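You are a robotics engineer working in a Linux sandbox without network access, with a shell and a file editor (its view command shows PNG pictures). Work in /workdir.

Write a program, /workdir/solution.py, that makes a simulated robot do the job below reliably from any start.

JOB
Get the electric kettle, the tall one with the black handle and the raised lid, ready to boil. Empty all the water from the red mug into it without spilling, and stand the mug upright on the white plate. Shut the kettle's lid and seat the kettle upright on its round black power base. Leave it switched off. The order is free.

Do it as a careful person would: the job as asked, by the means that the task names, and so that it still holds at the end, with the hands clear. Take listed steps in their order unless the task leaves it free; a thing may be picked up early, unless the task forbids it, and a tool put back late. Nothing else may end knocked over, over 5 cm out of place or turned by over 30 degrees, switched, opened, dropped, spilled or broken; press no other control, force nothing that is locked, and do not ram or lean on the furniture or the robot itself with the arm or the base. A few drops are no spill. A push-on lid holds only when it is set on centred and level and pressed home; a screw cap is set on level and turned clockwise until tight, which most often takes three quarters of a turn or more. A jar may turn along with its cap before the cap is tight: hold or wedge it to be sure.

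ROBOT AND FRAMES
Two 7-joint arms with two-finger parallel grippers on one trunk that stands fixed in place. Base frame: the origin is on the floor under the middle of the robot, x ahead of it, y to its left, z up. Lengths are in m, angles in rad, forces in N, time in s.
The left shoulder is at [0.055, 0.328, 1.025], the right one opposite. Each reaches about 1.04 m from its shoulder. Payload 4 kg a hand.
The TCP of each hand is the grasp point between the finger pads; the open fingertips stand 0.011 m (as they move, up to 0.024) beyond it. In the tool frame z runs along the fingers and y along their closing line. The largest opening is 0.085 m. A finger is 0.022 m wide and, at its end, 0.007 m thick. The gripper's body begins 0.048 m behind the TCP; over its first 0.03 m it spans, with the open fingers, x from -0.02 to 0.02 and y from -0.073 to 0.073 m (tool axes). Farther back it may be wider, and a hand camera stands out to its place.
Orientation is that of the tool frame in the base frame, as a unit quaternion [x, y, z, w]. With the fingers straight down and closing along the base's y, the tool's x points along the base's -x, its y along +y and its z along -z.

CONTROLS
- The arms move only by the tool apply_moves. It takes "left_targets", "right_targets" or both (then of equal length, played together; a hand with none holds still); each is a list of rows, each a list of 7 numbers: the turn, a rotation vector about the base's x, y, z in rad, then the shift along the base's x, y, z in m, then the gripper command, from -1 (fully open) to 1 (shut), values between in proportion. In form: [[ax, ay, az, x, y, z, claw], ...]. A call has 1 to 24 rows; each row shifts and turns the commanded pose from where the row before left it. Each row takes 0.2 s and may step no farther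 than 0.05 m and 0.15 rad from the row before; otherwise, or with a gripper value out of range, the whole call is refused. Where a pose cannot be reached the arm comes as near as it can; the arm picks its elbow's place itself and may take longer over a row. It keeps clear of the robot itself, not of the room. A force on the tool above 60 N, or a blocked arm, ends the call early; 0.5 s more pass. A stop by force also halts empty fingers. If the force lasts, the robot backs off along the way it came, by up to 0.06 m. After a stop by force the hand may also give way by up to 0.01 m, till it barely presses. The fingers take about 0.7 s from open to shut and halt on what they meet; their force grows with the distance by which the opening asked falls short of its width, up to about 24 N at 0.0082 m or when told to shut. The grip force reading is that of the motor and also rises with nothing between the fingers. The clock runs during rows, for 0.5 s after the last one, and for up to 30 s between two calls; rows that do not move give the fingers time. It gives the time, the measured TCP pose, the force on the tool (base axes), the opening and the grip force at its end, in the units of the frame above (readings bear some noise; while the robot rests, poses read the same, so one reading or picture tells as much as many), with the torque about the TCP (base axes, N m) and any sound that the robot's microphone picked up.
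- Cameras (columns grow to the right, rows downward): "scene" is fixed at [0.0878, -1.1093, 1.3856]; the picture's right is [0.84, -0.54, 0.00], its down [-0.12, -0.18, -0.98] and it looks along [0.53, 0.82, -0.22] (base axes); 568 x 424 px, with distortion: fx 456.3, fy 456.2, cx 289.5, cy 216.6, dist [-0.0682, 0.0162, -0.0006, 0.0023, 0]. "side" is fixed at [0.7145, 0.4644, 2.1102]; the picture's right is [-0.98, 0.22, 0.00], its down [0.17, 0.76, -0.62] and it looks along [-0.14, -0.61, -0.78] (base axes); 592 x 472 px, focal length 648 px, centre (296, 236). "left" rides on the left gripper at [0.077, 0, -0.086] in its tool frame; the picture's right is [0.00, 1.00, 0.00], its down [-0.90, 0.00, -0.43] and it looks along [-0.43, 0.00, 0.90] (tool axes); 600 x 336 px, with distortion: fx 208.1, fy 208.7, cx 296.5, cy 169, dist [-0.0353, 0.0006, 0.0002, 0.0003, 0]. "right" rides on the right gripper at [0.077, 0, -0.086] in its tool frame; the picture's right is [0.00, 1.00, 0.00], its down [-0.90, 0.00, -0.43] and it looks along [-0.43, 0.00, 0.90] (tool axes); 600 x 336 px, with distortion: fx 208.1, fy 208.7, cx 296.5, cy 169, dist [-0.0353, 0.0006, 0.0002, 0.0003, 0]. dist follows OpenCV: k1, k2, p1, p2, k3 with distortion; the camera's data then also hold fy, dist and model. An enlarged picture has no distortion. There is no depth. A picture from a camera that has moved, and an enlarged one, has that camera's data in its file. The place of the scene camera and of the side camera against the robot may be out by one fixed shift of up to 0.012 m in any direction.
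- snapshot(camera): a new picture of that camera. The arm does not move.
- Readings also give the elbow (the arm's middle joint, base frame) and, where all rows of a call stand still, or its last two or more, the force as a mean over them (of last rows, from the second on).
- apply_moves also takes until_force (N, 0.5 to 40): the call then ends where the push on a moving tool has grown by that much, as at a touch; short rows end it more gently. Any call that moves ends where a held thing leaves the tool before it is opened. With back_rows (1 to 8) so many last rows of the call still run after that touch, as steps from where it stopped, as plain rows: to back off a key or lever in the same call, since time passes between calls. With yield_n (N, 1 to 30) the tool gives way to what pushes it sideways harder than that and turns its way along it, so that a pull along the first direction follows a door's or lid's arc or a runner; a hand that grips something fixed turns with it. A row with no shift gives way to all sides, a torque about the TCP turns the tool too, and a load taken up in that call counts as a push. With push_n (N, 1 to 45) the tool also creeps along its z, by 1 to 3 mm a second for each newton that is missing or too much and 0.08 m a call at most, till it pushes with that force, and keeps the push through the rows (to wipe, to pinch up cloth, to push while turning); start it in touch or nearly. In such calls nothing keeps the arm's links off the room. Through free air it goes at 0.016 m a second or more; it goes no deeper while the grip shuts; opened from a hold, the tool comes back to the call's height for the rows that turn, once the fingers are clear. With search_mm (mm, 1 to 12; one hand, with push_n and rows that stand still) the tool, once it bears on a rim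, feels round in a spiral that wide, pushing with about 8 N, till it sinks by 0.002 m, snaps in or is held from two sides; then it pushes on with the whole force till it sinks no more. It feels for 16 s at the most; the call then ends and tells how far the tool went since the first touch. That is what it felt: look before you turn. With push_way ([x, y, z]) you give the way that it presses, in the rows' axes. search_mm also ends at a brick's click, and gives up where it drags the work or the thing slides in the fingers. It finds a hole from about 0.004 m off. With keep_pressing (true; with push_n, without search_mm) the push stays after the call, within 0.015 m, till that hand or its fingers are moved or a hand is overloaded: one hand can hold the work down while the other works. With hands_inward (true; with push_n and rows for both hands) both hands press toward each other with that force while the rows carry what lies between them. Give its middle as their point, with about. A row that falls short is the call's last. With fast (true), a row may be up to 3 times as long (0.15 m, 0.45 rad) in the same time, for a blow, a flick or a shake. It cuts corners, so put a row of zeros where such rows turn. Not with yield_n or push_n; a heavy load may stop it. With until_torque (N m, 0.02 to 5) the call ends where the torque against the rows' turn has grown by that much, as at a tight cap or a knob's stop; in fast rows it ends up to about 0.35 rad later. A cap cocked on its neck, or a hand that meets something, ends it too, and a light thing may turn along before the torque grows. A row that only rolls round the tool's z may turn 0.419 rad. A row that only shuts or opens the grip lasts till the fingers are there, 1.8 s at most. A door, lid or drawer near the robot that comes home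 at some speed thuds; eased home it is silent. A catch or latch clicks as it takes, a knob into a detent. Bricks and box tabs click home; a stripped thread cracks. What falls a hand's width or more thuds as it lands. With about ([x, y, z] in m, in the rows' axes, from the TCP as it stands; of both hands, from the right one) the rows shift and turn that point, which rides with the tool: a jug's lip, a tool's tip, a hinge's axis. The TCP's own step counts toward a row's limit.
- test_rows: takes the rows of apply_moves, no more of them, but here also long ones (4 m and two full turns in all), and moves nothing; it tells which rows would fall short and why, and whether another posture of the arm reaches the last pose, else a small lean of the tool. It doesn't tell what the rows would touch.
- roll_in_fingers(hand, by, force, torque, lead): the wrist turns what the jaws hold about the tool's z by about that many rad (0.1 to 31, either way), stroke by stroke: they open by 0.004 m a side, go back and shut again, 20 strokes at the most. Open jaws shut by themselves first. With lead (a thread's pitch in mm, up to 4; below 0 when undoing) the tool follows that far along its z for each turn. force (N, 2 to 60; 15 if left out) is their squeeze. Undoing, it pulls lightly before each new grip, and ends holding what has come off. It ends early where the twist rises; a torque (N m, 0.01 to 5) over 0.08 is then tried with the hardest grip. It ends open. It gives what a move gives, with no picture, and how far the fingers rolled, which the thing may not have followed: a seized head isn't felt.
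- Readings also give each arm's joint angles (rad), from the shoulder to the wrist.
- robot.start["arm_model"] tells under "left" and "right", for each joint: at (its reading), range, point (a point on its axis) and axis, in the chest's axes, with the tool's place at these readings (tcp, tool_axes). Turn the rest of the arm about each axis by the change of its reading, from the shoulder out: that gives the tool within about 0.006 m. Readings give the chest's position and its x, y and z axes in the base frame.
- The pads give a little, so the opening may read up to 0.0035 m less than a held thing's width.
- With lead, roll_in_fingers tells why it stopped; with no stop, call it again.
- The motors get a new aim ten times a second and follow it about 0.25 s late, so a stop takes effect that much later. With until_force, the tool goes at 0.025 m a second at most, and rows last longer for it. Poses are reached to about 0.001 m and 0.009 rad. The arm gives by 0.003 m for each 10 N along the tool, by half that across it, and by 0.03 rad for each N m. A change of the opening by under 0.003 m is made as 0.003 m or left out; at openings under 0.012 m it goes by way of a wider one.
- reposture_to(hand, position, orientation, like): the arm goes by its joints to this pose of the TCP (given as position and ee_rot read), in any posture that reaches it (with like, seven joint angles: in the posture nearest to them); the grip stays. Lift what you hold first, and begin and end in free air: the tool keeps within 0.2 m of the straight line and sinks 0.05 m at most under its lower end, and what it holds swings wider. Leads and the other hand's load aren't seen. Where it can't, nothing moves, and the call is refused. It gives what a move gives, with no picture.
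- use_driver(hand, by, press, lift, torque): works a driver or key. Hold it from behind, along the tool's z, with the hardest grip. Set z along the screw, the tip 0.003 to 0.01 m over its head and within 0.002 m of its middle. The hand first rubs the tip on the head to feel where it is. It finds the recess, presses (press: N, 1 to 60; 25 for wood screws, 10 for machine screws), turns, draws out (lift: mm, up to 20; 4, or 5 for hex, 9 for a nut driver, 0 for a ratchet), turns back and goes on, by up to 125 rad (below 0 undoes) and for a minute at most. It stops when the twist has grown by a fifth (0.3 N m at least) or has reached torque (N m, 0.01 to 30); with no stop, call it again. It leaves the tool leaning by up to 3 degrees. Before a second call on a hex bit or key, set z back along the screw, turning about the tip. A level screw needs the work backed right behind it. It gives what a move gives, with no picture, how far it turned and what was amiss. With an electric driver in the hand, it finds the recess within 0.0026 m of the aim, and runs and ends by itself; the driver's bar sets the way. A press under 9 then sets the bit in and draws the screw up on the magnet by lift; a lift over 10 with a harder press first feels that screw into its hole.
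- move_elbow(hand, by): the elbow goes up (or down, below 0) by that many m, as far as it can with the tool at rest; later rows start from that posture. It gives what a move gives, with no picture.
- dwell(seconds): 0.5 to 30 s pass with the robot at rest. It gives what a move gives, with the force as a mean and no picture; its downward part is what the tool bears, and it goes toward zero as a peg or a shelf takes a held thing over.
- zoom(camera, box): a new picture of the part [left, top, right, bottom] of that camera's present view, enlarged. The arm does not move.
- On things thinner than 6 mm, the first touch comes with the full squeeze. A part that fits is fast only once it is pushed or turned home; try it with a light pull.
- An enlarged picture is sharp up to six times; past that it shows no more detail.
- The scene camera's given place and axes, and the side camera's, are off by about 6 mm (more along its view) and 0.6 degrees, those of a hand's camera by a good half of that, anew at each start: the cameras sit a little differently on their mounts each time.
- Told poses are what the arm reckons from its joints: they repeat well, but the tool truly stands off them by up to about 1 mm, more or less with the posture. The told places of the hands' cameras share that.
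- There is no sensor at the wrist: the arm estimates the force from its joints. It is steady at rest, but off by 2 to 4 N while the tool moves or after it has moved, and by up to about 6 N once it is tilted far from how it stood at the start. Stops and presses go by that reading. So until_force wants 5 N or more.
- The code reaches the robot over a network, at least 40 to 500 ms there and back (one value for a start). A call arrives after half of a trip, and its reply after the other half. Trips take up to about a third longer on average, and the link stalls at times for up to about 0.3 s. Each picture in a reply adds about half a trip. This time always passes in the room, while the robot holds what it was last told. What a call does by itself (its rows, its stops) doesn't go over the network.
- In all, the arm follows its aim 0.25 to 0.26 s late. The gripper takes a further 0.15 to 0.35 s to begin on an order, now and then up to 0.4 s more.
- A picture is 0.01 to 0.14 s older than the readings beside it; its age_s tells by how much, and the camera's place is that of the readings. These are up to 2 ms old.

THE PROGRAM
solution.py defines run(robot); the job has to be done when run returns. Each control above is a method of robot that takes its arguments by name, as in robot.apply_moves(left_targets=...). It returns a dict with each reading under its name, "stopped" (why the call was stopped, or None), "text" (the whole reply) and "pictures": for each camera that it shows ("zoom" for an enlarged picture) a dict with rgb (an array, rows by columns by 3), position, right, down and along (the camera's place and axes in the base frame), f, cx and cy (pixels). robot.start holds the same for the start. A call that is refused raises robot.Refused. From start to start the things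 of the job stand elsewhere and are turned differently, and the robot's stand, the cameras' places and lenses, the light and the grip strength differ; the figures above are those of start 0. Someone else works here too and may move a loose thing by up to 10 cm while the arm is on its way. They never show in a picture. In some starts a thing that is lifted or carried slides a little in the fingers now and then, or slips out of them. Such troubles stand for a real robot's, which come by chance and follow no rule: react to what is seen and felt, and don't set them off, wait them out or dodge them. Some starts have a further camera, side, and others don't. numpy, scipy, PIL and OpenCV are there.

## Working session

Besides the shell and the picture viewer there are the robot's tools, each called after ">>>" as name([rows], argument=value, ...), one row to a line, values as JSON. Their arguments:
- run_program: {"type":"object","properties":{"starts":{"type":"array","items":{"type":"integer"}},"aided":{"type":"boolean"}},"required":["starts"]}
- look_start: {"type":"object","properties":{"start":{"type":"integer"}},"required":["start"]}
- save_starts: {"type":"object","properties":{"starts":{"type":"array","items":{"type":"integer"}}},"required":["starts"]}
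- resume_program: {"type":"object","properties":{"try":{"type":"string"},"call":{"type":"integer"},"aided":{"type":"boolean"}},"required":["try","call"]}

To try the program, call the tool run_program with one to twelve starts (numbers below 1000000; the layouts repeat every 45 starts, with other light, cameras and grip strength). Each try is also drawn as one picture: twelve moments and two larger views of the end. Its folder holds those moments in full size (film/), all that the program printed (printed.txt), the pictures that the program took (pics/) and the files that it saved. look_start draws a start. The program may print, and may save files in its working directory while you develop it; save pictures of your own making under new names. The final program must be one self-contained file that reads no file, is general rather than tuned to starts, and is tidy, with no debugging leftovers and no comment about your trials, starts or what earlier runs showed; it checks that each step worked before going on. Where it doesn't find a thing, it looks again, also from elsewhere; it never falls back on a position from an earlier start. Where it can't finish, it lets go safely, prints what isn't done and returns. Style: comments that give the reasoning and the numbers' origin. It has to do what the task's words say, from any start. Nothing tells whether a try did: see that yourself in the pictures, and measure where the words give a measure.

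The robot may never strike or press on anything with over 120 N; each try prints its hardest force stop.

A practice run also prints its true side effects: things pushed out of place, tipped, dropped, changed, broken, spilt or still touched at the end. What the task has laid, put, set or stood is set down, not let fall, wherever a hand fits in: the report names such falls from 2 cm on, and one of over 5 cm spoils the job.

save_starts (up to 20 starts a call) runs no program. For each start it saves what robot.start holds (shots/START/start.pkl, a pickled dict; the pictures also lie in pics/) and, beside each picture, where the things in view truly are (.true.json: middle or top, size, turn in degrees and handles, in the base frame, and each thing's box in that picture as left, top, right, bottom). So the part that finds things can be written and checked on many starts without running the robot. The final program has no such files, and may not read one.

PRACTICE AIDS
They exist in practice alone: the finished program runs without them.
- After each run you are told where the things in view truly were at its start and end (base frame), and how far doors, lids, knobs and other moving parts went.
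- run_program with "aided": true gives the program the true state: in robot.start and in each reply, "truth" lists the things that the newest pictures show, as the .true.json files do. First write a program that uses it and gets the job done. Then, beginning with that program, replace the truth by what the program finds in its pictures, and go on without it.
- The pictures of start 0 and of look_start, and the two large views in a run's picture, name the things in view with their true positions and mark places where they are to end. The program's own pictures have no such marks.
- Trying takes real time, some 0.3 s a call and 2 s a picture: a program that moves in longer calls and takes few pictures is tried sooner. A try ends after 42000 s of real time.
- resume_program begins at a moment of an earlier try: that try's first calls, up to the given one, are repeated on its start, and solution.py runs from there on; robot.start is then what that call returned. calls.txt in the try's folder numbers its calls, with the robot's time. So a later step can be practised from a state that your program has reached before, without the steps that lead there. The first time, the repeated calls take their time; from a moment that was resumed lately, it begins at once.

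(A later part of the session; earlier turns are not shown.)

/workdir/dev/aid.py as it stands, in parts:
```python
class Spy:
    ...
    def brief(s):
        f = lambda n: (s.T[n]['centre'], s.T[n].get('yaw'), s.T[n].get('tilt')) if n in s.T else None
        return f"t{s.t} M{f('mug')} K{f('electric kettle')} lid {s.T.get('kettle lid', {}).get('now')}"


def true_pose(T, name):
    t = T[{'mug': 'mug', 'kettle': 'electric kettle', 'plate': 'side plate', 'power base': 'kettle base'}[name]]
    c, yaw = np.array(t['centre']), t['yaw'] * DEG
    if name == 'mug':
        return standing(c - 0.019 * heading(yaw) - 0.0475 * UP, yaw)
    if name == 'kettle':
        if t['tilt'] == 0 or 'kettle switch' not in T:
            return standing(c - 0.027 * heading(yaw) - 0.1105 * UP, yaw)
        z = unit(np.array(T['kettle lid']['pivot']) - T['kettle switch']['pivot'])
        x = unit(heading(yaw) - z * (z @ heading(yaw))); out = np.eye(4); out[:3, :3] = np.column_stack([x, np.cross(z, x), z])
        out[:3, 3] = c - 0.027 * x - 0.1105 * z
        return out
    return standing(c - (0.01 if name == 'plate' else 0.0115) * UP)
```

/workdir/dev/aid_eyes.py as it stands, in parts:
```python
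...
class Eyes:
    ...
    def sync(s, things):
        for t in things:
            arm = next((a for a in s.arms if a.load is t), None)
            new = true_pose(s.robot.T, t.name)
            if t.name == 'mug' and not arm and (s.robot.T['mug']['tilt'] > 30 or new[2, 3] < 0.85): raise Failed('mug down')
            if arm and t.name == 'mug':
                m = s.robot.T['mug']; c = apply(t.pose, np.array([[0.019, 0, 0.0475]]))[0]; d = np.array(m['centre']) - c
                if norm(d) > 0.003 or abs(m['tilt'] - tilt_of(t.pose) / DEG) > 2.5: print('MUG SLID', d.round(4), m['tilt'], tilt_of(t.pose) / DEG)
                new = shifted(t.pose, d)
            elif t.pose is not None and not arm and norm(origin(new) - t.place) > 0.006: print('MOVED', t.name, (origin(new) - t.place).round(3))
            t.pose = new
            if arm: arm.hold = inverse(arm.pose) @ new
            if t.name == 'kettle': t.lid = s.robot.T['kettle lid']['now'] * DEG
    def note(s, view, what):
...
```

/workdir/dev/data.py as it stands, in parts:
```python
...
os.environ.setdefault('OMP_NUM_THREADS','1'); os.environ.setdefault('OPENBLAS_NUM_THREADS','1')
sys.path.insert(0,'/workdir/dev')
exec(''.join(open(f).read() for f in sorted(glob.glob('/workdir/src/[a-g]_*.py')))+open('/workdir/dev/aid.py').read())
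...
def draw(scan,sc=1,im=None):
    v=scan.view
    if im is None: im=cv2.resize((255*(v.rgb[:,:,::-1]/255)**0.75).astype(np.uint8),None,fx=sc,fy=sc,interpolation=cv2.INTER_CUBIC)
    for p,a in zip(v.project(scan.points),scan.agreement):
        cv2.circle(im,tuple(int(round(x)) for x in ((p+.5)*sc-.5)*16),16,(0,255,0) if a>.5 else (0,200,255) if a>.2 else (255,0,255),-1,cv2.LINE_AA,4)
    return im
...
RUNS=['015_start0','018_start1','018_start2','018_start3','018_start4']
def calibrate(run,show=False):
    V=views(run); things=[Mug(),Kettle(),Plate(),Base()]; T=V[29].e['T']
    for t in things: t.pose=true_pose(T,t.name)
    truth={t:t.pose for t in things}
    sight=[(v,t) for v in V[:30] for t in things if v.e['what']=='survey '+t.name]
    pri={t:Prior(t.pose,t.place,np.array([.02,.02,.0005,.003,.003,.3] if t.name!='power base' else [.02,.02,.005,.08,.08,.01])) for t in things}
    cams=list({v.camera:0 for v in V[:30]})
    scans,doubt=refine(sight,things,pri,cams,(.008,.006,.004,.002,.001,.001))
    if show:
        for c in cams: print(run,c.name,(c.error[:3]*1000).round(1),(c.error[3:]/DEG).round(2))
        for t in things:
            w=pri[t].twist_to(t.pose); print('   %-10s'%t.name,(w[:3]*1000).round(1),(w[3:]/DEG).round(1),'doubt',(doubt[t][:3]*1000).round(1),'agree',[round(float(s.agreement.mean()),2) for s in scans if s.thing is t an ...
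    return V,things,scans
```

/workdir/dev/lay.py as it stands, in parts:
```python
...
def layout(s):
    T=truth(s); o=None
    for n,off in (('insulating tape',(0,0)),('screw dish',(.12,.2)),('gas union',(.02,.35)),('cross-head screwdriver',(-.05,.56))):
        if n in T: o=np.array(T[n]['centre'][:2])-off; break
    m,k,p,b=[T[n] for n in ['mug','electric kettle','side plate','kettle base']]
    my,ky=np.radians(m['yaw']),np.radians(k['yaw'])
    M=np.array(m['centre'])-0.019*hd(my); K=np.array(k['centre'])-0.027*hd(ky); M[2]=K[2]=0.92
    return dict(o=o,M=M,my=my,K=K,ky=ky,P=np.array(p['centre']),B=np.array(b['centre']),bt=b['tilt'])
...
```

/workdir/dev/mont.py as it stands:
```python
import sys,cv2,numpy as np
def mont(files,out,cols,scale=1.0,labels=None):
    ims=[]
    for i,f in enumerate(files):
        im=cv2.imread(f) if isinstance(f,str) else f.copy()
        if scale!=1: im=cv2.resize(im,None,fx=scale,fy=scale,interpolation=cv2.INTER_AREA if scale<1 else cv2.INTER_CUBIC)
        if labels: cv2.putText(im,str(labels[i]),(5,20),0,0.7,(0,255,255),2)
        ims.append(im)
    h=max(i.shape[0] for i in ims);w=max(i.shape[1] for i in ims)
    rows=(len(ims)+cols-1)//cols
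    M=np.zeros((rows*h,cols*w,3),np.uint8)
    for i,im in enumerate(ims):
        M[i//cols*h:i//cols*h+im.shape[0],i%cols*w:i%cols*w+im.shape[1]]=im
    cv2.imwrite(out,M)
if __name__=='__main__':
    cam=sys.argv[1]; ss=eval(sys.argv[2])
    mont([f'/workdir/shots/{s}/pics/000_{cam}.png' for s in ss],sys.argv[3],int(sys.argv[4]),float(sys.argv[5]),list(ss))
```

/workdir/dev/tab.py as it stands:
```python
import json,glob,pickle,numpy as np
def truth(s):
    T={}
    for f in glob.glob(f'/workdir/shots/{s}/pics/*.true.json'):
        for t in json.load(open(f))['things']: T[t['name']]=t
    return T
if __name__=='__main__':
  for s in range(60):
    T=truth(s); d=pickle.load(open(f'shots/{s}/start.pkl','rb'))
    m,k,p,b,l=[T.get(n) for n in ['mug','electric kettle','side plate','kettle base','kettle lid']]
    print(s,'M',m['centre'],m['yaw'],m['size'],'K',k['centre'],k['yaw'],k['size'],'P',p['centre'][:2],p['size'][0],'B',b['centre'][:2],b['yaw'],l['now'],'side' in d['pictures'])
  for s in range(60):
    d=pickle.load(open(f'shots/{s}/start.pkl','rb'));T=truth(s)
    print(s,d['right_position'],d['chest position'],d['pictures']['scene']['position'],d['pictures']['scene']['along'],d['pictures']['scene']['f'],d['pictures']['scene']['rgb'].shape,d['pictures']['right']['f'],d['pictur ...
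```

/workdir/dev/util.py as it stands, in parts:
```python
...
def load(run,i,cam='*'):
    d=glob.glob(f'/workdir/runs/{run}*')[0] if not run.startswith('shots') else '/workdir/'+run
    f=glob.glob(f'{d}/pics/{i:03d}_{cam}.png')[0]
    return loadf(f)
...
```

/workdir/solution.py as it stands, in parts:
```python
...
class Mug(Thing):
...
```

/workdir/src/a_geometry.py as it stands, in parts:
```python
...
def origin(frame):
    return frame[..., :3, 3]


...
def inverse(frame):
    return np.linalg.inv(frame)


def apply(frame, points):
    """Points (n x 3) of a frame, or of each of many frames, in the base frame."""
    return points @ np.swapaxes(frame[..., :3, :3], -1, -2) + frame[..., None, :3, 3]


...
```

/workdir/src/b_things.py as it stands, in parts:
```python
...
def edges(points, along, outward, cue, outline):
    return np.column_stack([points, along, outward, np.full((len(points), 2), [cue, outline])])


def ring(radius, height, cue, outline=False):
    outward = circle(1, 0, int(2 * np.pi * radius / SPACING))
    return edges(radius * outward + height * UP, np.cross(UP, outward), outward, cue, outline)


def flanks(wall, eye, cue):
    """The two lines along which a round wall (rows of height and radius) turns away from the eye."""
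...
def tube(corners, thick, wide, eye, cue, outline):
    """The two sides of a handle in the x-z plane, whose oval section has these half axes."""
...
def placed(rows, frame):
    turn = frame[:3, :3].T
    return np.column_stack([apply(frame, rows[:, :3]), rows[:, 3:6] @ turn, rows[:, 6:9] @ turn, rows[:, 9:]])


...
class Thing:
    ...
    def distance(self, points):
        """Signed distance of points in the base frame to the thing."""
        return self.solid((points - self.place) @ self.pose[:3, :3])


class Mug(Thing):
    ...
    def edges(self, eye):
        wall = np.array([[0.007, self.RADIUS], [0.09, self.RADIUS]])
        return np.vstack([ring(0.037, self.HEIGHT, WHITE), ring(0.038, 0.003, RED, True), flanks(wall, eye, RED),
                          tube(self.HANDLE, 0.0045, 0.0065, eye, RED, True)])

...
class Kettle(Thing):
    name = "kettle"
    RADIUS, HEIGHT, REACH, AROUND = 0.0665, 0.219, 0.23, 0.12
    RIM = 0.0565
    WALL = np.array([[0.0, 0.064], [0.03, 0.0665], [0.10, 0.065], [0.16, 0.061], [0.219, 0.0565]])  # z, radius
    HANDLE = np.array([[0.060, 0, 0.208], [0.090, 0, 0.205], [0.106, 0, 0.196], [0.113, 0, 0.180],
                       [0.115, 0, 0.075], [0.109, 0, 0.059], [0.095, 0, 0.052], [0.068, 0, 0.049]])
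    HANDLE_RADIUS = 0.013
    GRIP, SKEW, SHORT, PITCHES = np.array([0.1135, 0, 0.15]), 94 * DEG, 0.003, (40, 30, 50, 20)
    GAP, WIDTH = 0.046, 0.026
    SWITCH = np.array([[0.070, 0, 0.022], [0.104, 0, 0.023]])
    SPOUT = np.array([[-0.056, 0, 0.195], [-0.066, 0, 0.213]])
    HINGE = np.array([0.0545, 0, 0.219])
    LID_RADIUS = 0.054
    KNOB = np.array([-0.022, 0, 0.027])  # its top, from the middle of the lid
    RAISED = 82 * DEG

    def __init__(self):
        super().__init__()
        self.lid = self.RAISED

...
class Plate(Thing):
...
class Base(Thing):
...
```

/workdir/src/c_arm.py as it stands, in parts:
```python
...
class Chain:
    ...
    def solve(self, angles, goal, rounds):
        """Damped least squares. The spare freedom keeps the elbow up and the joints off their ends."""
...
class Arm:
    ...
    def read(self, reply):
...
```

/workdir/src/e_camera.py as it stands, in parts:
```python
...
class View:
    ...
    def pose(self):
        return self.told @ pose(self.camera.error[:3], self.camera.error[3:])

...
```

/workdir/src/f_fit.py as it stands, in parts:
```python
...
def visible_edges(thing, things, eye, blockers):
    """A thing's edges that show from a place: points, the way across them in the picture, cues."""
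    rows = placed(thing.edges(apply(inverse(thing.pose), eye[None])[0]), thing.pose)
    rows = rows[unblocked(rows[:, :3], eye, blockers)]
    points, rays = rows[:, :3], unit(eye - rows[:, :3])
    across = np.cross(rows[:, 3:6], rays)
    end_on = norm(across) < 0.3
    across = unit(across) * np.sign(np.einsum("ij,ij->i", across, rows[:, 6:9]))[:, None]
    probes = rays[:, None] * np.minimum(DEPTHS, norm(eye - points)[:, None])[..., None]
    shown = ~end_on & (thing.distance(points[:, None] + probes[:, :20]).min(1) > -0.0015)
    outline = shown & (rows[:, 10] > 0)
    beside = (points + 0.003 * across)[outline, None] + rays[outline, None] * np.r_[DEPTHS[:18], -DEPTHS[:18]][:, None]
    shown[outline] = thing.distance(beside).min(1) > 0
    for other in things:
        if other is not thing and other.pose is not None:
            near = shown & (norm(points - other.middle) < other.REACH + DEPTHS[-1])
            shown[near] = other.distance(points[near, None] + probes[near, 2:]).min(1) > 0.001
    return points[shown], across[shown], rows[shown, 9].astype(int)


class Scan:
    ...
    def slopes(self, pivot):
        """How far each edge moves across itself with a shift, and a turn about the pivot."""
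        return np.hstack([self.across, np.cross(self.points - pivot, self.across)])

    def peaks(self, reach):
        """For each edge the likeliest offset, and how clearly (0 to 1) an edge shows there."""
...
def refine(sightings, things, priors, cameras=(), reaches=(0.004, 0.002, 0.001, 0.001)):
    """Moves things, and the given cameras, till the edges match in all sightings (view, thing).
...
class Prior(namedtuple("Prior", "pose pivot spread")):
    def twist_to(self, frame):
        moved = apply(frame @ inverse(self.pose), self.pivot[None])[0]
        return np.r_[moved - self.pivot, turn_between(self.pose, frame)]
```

View /workdir/v/a.png

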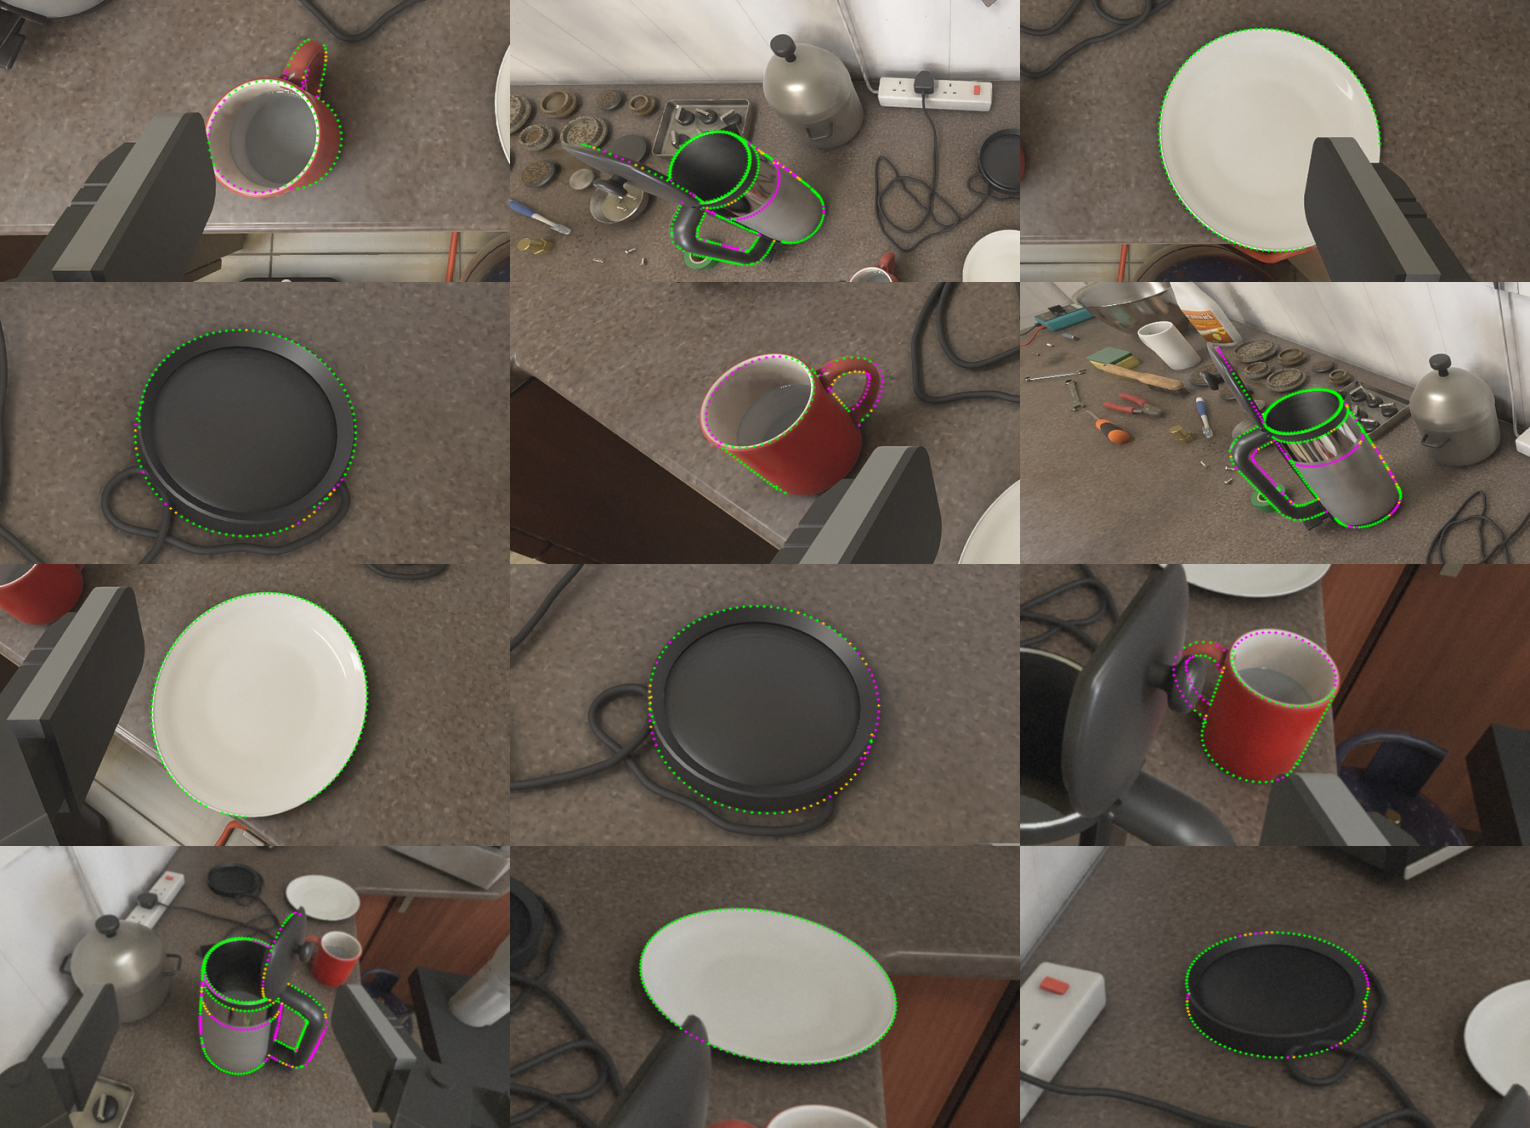

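```bash
cd /workdir && cat > dev/shape.py <<'E'
import sys; sys.path.insert(0,'/workdir/dev')
from data import *
from scipy.spatial import cKDTree
# shape parameters as flat dict of arrays
P=dict(mrim=[.038,.096],mfoot=[.038,.003],mwall=[.039,.039],mh=Mug.HANDLE[:,::2].ravel(),mt=[.0045,.0065],
  kin=[.0545,.219],kout=[.0565,.219],kband=[.0585,.205],kchr=[.061,.166],kfoot=[.0655,.008],kwall=Kettle.WALL[:,1],kh=Kettle.HANDLE[:,::2].ravel(),kt=[.012,.014],
  lid=[.054,.002,.0545,.219,.0545],pl=[.1,.02],btop=[.078,.023],bfoot=[.078,.001],bin=[.065,.016])
if os.path.exists('/workdir/v/shape.pkl') and len(sys.argv)>1: P=pickle.load(open('/workdir/v/shape.pkl','rb'))
P={k:np.array(v,float) for k,v in P.items()}; P0={k:v.copy() for k,v in P.items()}
xz=lambda a: np.insert(a.reshape(-1,2),1,0,axis=1)
Mug.edges=lambda s,eye: np.vstack([ring(*P['mrim'],WHITE),ring(*P['mfoot'],RED,True),flanks(np.c_[[.007,.09],P['mwall']],eye,RED),tube(xz(P['mh']),*P['mt'],eye,RED,True)])
Kettle.edges=lambda s,eye: np.vstack([ring(*P['kin'],DARK),ring(*P['kout'],WHITE),ring(*P['kband'],ANY),ring(*P['kchr'],ANY),ring(*P['kfoot'],ANY),flanks(np.c_[Kettle.WALL[:,0],P['kwall']],eye,ANY),tube(xz(P['kh']),*P['kt'],eye,ANY,False),
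   placed(ring(P['lid'][0],P['lid'][1],ANY),pose([P['lid'][2],0,P['lid'][3]],[0,s.lid,0])@pose([-P['lid'][4],0,0]))])
Plate.edges=lambda s,eye: ring(*P['pl'],WHITE)
Base.edges=lambda s,eye: np.vstack([ring(*P['btop'],DARK,True),ring(*P['bfoot'],DARK,True),ring(*P['bin'],ANY)])
keys=[(k,i) for k in P for i in range(len(P[k]))]; own={'mug':'m','kettle':'kl','plate':'p','power base':'b'}
data=[calibrate(r) for r in RUNS]
for it,reach in enumerate((.003,.002,.0015,.001,.001)):
    n=len(keys); H=np.zeros((n,n)); g=np.zeros(n)
    for V,things,scans in data:
        Mug.HANDLE=xz(P['mh']); Kettle.HANDLE=xz(P['kh'])
        T=V[29].e['T']; cams=list({v.camera:0 for v in V[:30]})
        pri={t:Prior(true_pose(T,t.name),t.place,np.array({'power base':[.001,.001,.0005 if T['kettle base']['tilt']<1 else .005,.08,.08,.01],'kettle':[.02,.02,.0002,.002,.002,.005]}.get(t.name,[.0007,.0007,.0002,.002,.002,.005]))) for t in things}
        for t in things:
            if t.name!='power base' or T['kettle base']['tilt']<1: pri[t].pose[2,3]=.92
        scans,_=refine([(s.view,s.thing) for s in scans],things,pri,cams,(reach,))
        A=[];b=[];w=[]
        for s in scans:
            if not len(s.points): continue
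            t=s.thing; eye=apply(inverse(t.pose),origin(s.view.pose)[None])[0]; e0=t.edges(eye)[:,:3]
            idx=cKDTree(e0).query(apply(inverse(t.pose),s.points))[1]; J=np.zeros((len(idx),n+36))
            for j,(k,i) in enumerate(keys):
                if k[0] in own[t.name]:
                    P[k][i]+=1e-7; e1=t.edges(eye)[:,:3]; P[k][i]-=1e-7
                    if len(e1)==len(e0): J[:,j]=np.einsum('ij,ij->i',(e1-e0)[idx]@t.pose[:3,:3].T,s.across)/1e-7
            a=n+6*things.index(t); J[:,a:a+6]=s.slopes(pri[t].pivot); f=s.view.pose; a=n+24+6*cams.index(s.view.camera)
            J[:,a:a+6]=-s.slopes(origin(f))@np.kron(np.eye(2),f[:3,:3])
            clear=s.peaks(reach)[1]; A.append(J); b.append(s.residual); w.append(clear/(1+(s.residual/(reach+s.pixel))**2)**2/(4*(.0003+.5*s.pixel))**2)
        A=np.vstack(A); b=np.concatenate(b); w=np.concatenate(w); I=(A.T*w)@A; r=(A.T*w)@b
        sp=np.concatenate([p.spread for p in pri.values()]+[c.spread for c in cams]); st=np.concatenate([p.twist_to(t.pose) for t,p in pri.items()]+[c.error for c in cams])
        I[n:,n:]+=np.diag(sp**-2.); r[n:]-=st/sp**2
        K=I[:n,n:]@np.linalg.inv(I[n:,n:]); H+=I[:n,:n]-K@I[n:,:n]; g+=r[:n]-K@r[n:]
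    x=np.array([P[k][i]-P0[k][i] for k,i in keys]); d=np.linalg.solve(H+np.eye(n)/.002**2,g-x/.002**2*0.3)
    for (k,i),v in zip(keys,d): P[k][i]+=v
    print(it,np.abs(d).max())
for k in P: print(k,(P[k]*1000).round(1).tolist())
pickle.dump(P,open('/workdir/v/shape.pkl','wb'))
for V,things,scans in data:
    T=V[29].e['T']; k=things[1]; inv=inverse(k.pose)
    print('kettle centre, hinge, switch in own frame',[(apply(inv,np.array([p]))[0]*1000).round(1) for p in (T['electric kettle']['centre'],T['kettle lid']['pivot'],T['kettle switch']['pivot'])],'mug',(apply(inverse(things[0].pose),np.array([T['mug']['centre']]))[0]*1000).round(1),[(v.camera.error[:3]*1000).round(1) for v in (V[0],V[20])])
V,things,scans=data[3]; pri={t:Prior(t.pose,t.place,np.full(6,.001)) for t in things}
scans,_=refine([(s.view,s.thing) for s in scans],things,pri,(),(.001,))
mont([draw(scans[i],1) for i in (0,1,3,8,9,11,16,17,19,20,21,13)],'/workdir/v/a.png',3,.85)
print(T['electric kettle'],T['kettle lid'],T['mug'],T['kettle base'])
E
python3 dev/shape.py >/dev/null; python3 dev/shape.py again
```

```text
0 0.0005607465756668186
1 0.0002982552973497286
2 0.00022713994675661387
3 0.00017109534363164575
4 0.00014649055139111616
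mrim [38.2, 96.5]
mfoot [38.0, 5.5]
mwall [38.1, 39.9]
mh [40.7, 72.8, 46.3, 81.1, 53.3, 83.0, 62.6, 78.3, 69.8, 68.2, 72.0, 57.8, 69.5, 47.1, 63.4, 35.8, 56.0, 26.3, 47.3, 20.2, 39.2, 14.0]
mt [4.6, 7.2]
kin [54.0, 215.5]
kout [56.5, 214.3]
kband [57.2, 201.9]
kchr [60.7, 165.3]
kfoot [66.9, 14.0]
kwall [64.1, 68.6, 65.7, 60.7, 53.4]
kh [59.8, 206.8, 91.7, 204.4, 105.2, 196.8, 112.2, 181.4, 115.0, 73.4, 108.4, 58.9, 95.5, 50.4, 69.3, 45.4]
kt [9.7, 16.4]
lid [56.5, 3.7, 56.3, 218.2, 53.5]
pl [99.8, 20.7]
btop [77.4, 23.0]
bfoot [78.0, 1.1]
bin [65.0, 16.0]
kettle centre, hinge, switch in own frame [array([ 30.5,  -0.4, 111.1]), array([ 57.9,  -0.1, 219.1]), array([58. , -0.1, 22.1])] mug [17.7 -0.5 47. ] [array([-3.1, -4.6, -3.8]), array([ 5.4, -0.4, -7.3])]
kettle centre, hinge, switch in own frame [array([ 32.6,   0.7, 111.1]), array([ 60.2,   0.4, 219.1]), array([61.2,  0.3, 22.1])] mug [18.4  0.9 47. ] [array([-3.5, -2. , -3.3]), array([2.7, 0.3, 5.8])]
kettle centre, hinge, switch in own frame [array([ 32.1,   0.7, 111. ]), array([ 59.4,   0. , 219. ]), array([59.3,  0.1, 22. ])] mug [18.5  0.1 47. ] [array([-4.1,  0.4,  3.8]), array([ 3.6,  0.1, -3.8])]
kettle centre, hinge, switch in own frame [array([ 32.7,  -0.3, 110.9]), array([ 59.9,   0.1, 219. ]), array([59.9,  0.1, 22. ])] mug [18.   0.6 47. ] [array([ 2.4, -2.4, -1.7]), array([-3.3,  1.1,  3.2])]Traceback (most recent call last):
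  File "/workdir/dev/shape.py", line 50, in <module>
    print('kettle centre, hinge, switch in own frame',[(apply(inv,np.array([p]))[0]*1000).round(1) for p in (T['electric kettle']['centre'],T['kettle lid']['pivot'],T['kettle switch']['pivot'])],'mug',(apply(inverse(things[0].pose),np.array([T['mug']['centre']]))[0]*1000).round(1),[(v.camera.error[:3]*1000).round(1) for v in (V[0],V[20])])
                                                                                                                                                                     ~^^^^^^^^^^^^^^^^^
KeyError: 'kettle switch'
Traceback (most recent call last):
  File "/workdir/dev/shape.py", line 50, in <module>
    print('kettle centre, hinge, switch in own frame',[(apply(inv,np.array([p]))[0]*1000).round(1) for p in (T['electric kettle']['centre'],T['kettle lid']['pivot'],T['kettle switch']['pivot'])],'mug',(apply(inverse(things[0].pose),np.array([T['mug']['centre']]))[0]*1000).round(1),[(v.camera.error[:3]*1000).round(1) for v in (V[0],V[20])])
                                                                                                                                                                     ~^^^^^^^^^^^^^^^^^
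KeyError: 'kettle switch'
```

View /workdir/v/a.png

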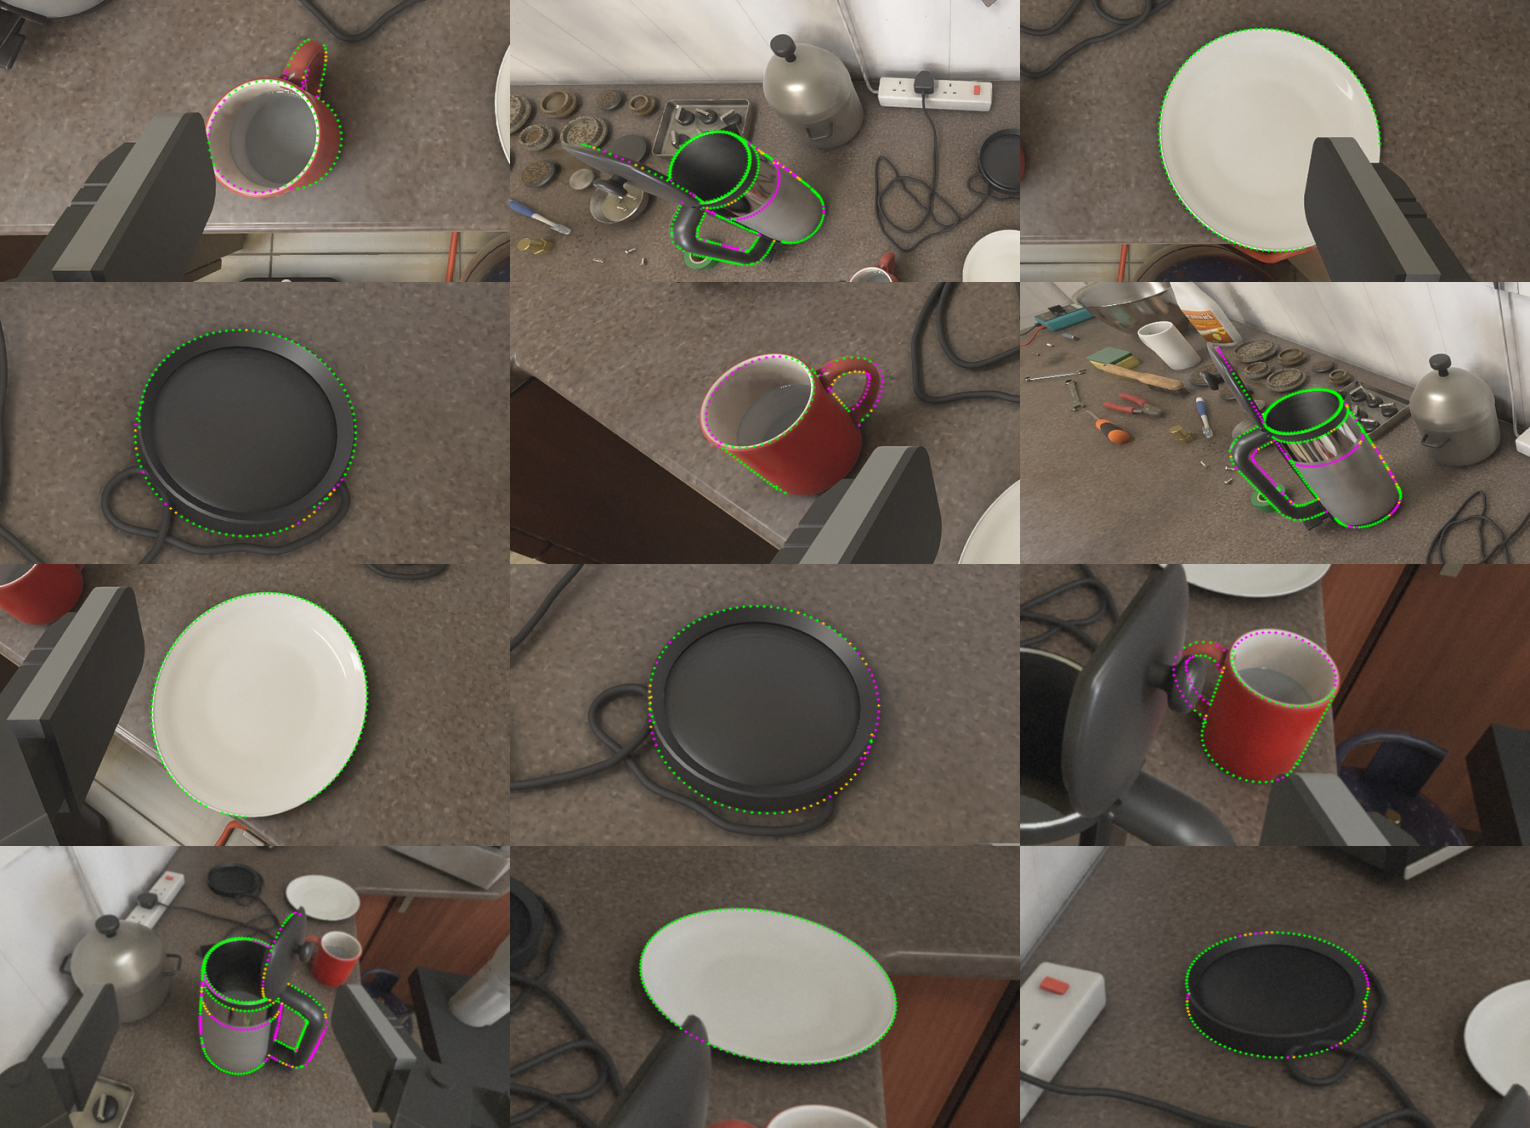

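```bash
cd /workdir && sed -i "s/,T\['kettle switch'\]\['pivot'\])\]/)]/" dev/shape.py && sed -i 's/0\.027 \* /0.032 * /g; s/0\.019 \* heading/0.0182 * heading/; s/0\.0475 \* UP/0.047 * UP/; s/0\.1105/0.111/g' dev/aid.py && sed -i 's/-0.019\*hd/-0.0182*hd/; s/-0.027\*hd/-0.032*hd/' dev/lay.py && sed -i 's/RADIUS, HEIGHT, REACH, AROUND = 0.0665, 0.219/RADIUS, HEIGHT, REACH, AROUND = 0.0675, 0.215/; s/HINGE = np.array(\[0.0545/HINGE = np.array([0.0595/' src/b_things.py && python3 dev/shape.py again | tail -26
```

```text
3 0.00016539369825557435
4 0.00016175095535032674
mrim [38.2, 96.5]
mfoot [38.0, 5.6]
mwall [38.1, 39.9]
mh [40.9, 72.8, 46.3, 81.1, 53.2, 83.0, 62.5, 78.4, 69.9, 68.0, 71.9, 57.7, 69.5, 47.2, 63.4, 35.8, 56.0, 26.4, 47.2, 20.3, 39.4, 13.9]
mt [4.6, 7.2]
kin [53.8, 215.1]
kout [56.5, 215.0]
kband [57.0, 201.6]
kchr [60.7, 165.2]
kfoot [66.9, 14.0]
kwall [64.1, 68.5, 65.6, 60.5, 53.4]
kh [59.7, 206.7, 91.9, 204.4, 105.1, 196.9, 112.2, 181.7, 115.1, 72.8, 108.3, 58.9, 95.6, 50.5, 69.5, 45.3]
kt [9.6, 16.4]
lid [57.3, 3.5, 56.1, 218.5, 53.8]
pl [99.7, 20.7]
btop [77.3, 22.9]
bfoot [78.0, 1.0]
bin [65.0, 16.0]
kettle centre, hinge, switch in own frame [array([ 30.6,  -0.3, 111.1]), array([ 58. ,   0.1, 219.1])] mug [17.4 -0.5 47. ] [array([-3.1, -4.6, -4. ]), array([ 5.1, -0.1, -7.1])]
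kettle centre, hinge, switch in own frame [array([ 32.4,   0.7, 111.1]), array([ 60.1,   0.4, 219.1])] mug [18.   0.8 47. ] [array([-3.1, -1.6, -3.6]), array([3. , 0.7, 5.8])]
kettle centre, hinge, switch in own frame [array([ 32.3,   0.6, 111. ]), array([ 59.6,  -0. , 219. ])] mug [18.3  0.1 47. ] [array([-4. ,  0.3,  3.9]), array([ 3.6,  0.1, -3.4])]
kettle centre, hinge, switch in own frame [array([ 33. ,  -0.4, 110.9]), array([ 60.2,  -0. , 218.9])] mug [17.7  0.6 47. ] [array([ 2.5, -2.6, -1.5]), array([-3.2,  1.1,  3.7])]
kettle centre, hinge, switch in own frame [array([ 32. ,   0.3, 110.9]), array([ 59.3,   0.6, 218.9])] mug [18.3 -0.3 47. ] [array([-5.4, -2.8,  3.4]), array([-0.3,  1.3, -4.2])]
{'name': 'electric kettle', 'centre': [0.579, -0.048, 1.031], 'size': [0.2, 0.133, 0.221], 'yaw': 23.0, 'tilt': 0, 'foot_top_z': [0.92, 1.141], 'handles': [[0.654, -0.016, 1.045]]} {'name': 'kettle lid', 'centre': [0.596, -0.04, 1.195], 'handles': [[0.616, -0.032, 1.214]], 'moves': 'turns', 'axis': [-0.4, 0.92, 0.0], 'pivot': [0.604, -0.037, 1.139], 'now': 81.9, 'shut_open': [0.0, 82.0]} {'name': 'mug', 'centre': [0.572, -0.25, 0.967], 'size': [0.116, 0.078, 0.095], 'yaw': -84.0, 'tilt': 0, 'foot_top_z': [0.92, 1.015], 'handles': [[0.578, -0.303, 0.975]]} {'name': 'kettle base', 'centre': [0.793, -0.346, 0.932], 'size': [0.156, 0.156, 0.023], 'yaw': 169.0, 'tilt': 0, 'foot_top_z': [0.92, 0.943]}
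```

View /workdir/v/a.png

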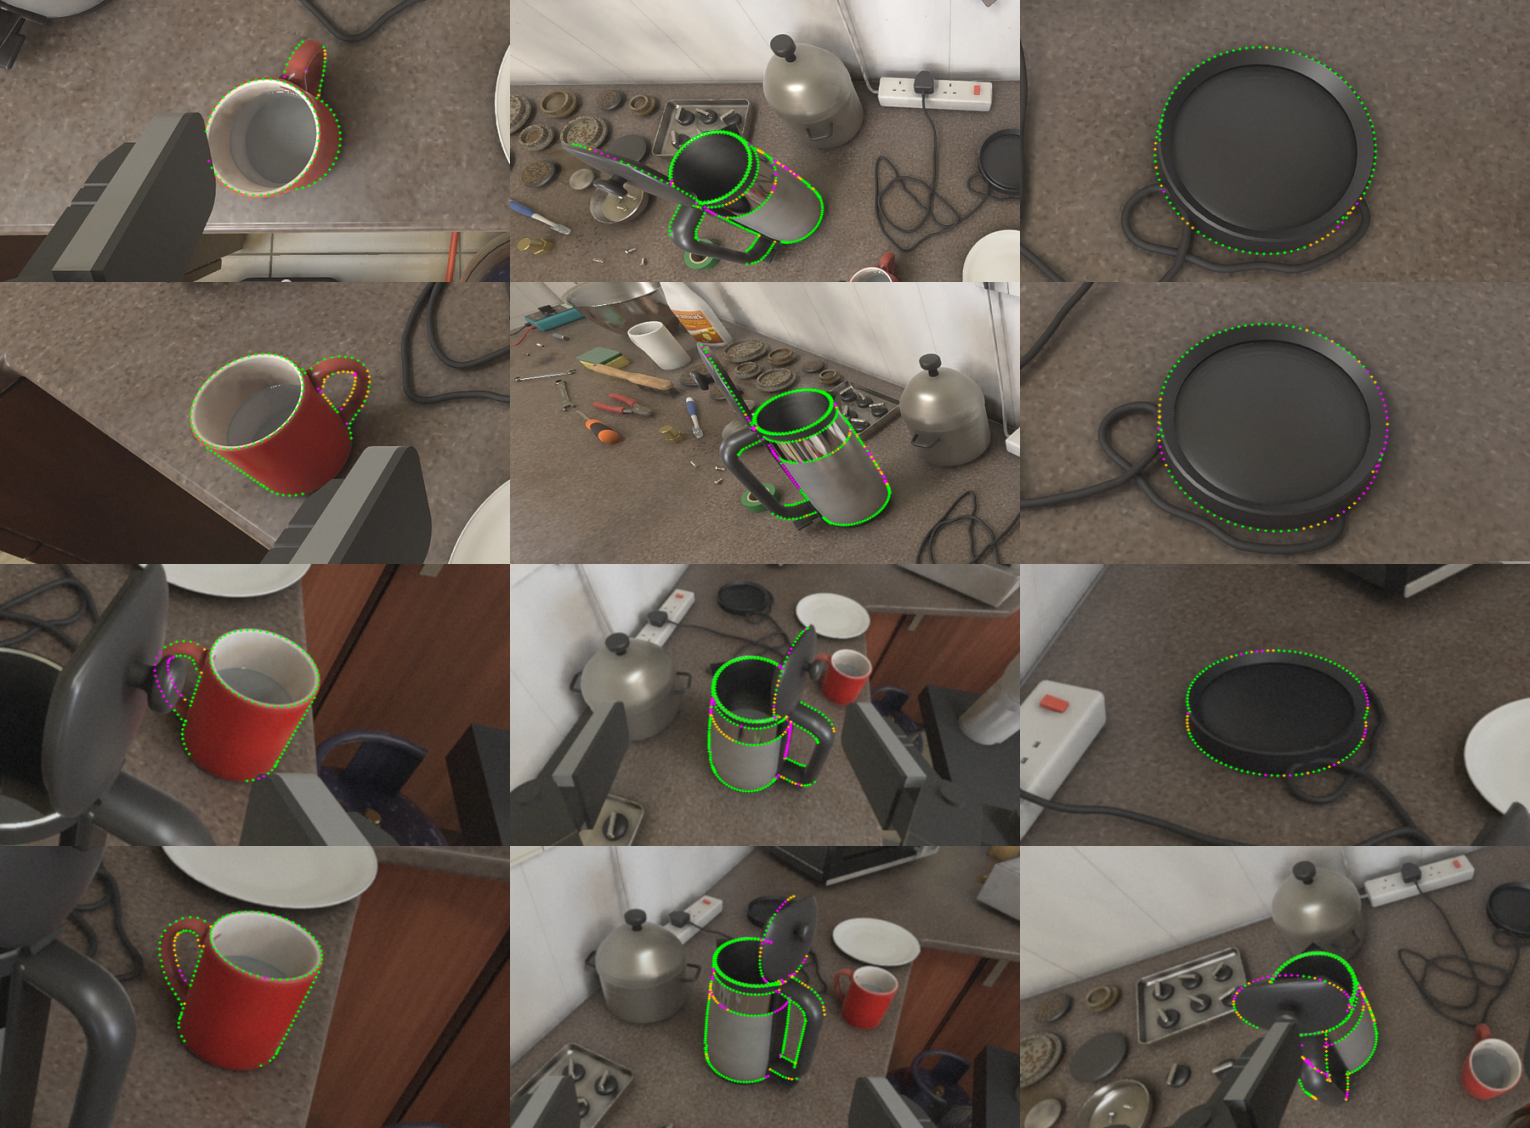

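```bash
cd /workdir && python3 - <<'E'
s=open('src/f_fit.py').read()
s=s.replace('''    shown = ~end_on & (thing.distance(points[:, None] + probes[:, :20]).min(1) > -0.0015)
''','''    sunk = np.minimum(thing.distance(points), 0) - 0.0012  # the solid is a little fuller than the thing
    shown = ~end_on & (thing.distance(points[:, None] + probes[:, :20]).min(1) > sunk)
''')
open('src/f_fit.py','w').write(s)
E
python3 dev/shape.py again | tail -24 | head -18; python3 dev/shape.py again | tail -24 | head -23
```

```text
mrim [38.2, 96.6]
mfoot [38.1, 5.9]
mwall [38.1, 39.9]
mh [40.9, 72.8, 46.3, 81.2, 53.1, 83.1, 62.4, 78.5, 70.0, 67.9, 71.8, 57.6, 69.5, 47.4, 63.3, 35.8, 56.0, 26.5, 47.2, 20.3, 39.5, 13.9]
mt [4.6, 7.2]
kin [53.8, 215.2]
kout [56.5, 215.1]
kband [56.7, 201.4]
kchr [60.7, 165.2]
kfoot [66.8, 14.0]
kwall [64.1, 68.5, 65.7, 60.4, 52.9]
kh [59.7, 206.8, 91.9, 204.5, 105.1, 197.2, 112.4, 181.6, 115.2, 73.0, 108.0, 58.9, 95.8, 50.6, 70.0, 45.4]
kt [9.8, 16.4]
lid [57.8, 3.4, 56.0, 218.8, 54.1]
pl [99.7, 20.8]
btop [77.4, 22.6]
bfoot [78.1, 2.1]
bin [67.1, 15.8]
mrim [38.2, 96.6]
mfoot [38.1, 5.9]
mwall [38.1, 39.9]
mh [41.0, 72.9, 46.3, 81.2, 53.1, 83.1, 62.4, 78.6, 70.1, 67.8, 71.8, 57.5, 69.6, 47.5, 63.3, 35.8, 56.0, 26.5, 47.1, 20.4, 39.5, 14.0]
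mt [4.6, 7.2]
kin [53.8, 215.2]
kout [56.5, 215.1]
kband [56.5, 201.1]
kchr [60.7, 165.2]
kfoot [66.8, 14.0]
kwall [64.1, 68.5, 65.7, 60.5, 52.5]
kh [59.7, 206.8, 92.0, 204.5, 105.1, 197.2, 112.4, 181.9, 115.2, 73.2, 108.0, 59.0, 96.1, 50.7, 70.2, 45.4]
kt [9.8, 16.4]
lid [58.1, 3.3, 55.8, 219.2, 54.6]
pl [99.7, 20.8]
btop [77.4, 22.6]
bfoot [78.1, 2.2]
bin [67.1, 15.8]
kettle centre, hinge, switch in own frame [array([ 30.6,  -0.2, 111.1]), array([ 58.1,   0.1, 219.1])] mug [17.4 -0.5 47. ] [array([-3.2, -4.3, -4.1]), array([ 5.1,  0.1, -7.2])]
kettle centre, hinge, switch in own frame [array([ 32.2,   0.6, 111.1]), array([ 59.9,   0.4, 219.1])] mug [17.9  0.7 47. ] [array([-2.8, -1.7, -3.7]), array([3.2, 0.9, 5.7])]
kettle centre, hinge, switch in own frame [array([ 32.3,   0.6, 111. ]), array([ 59.7,  -0. , 219. ])] mug [18.3  0.1 47. ] [array([-4. ,  0.2,  3.9]), array([ 3.6, -0.2, -3.7])]
kettle centre, hinge, switch in own frame [array([ 33. ,  -0.4, 111. ]), array([ 60.2,  -0. , 219. ])] mug [17.7  0.6 47. ] [array([ 2.4, -2.6, -1.5]), array([-3.4,  1. ,  3.5])]
kettle centre, hinge, switch in own frame [array([ 32. ,   0.3, 110.9]), array([ 59.3,   0.5, 218.9])] mug [18.4 -0.3 47. ] [array([-5.4, -2.9,  3.4]), array([-0.3,  1.2, -4.4])]
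```

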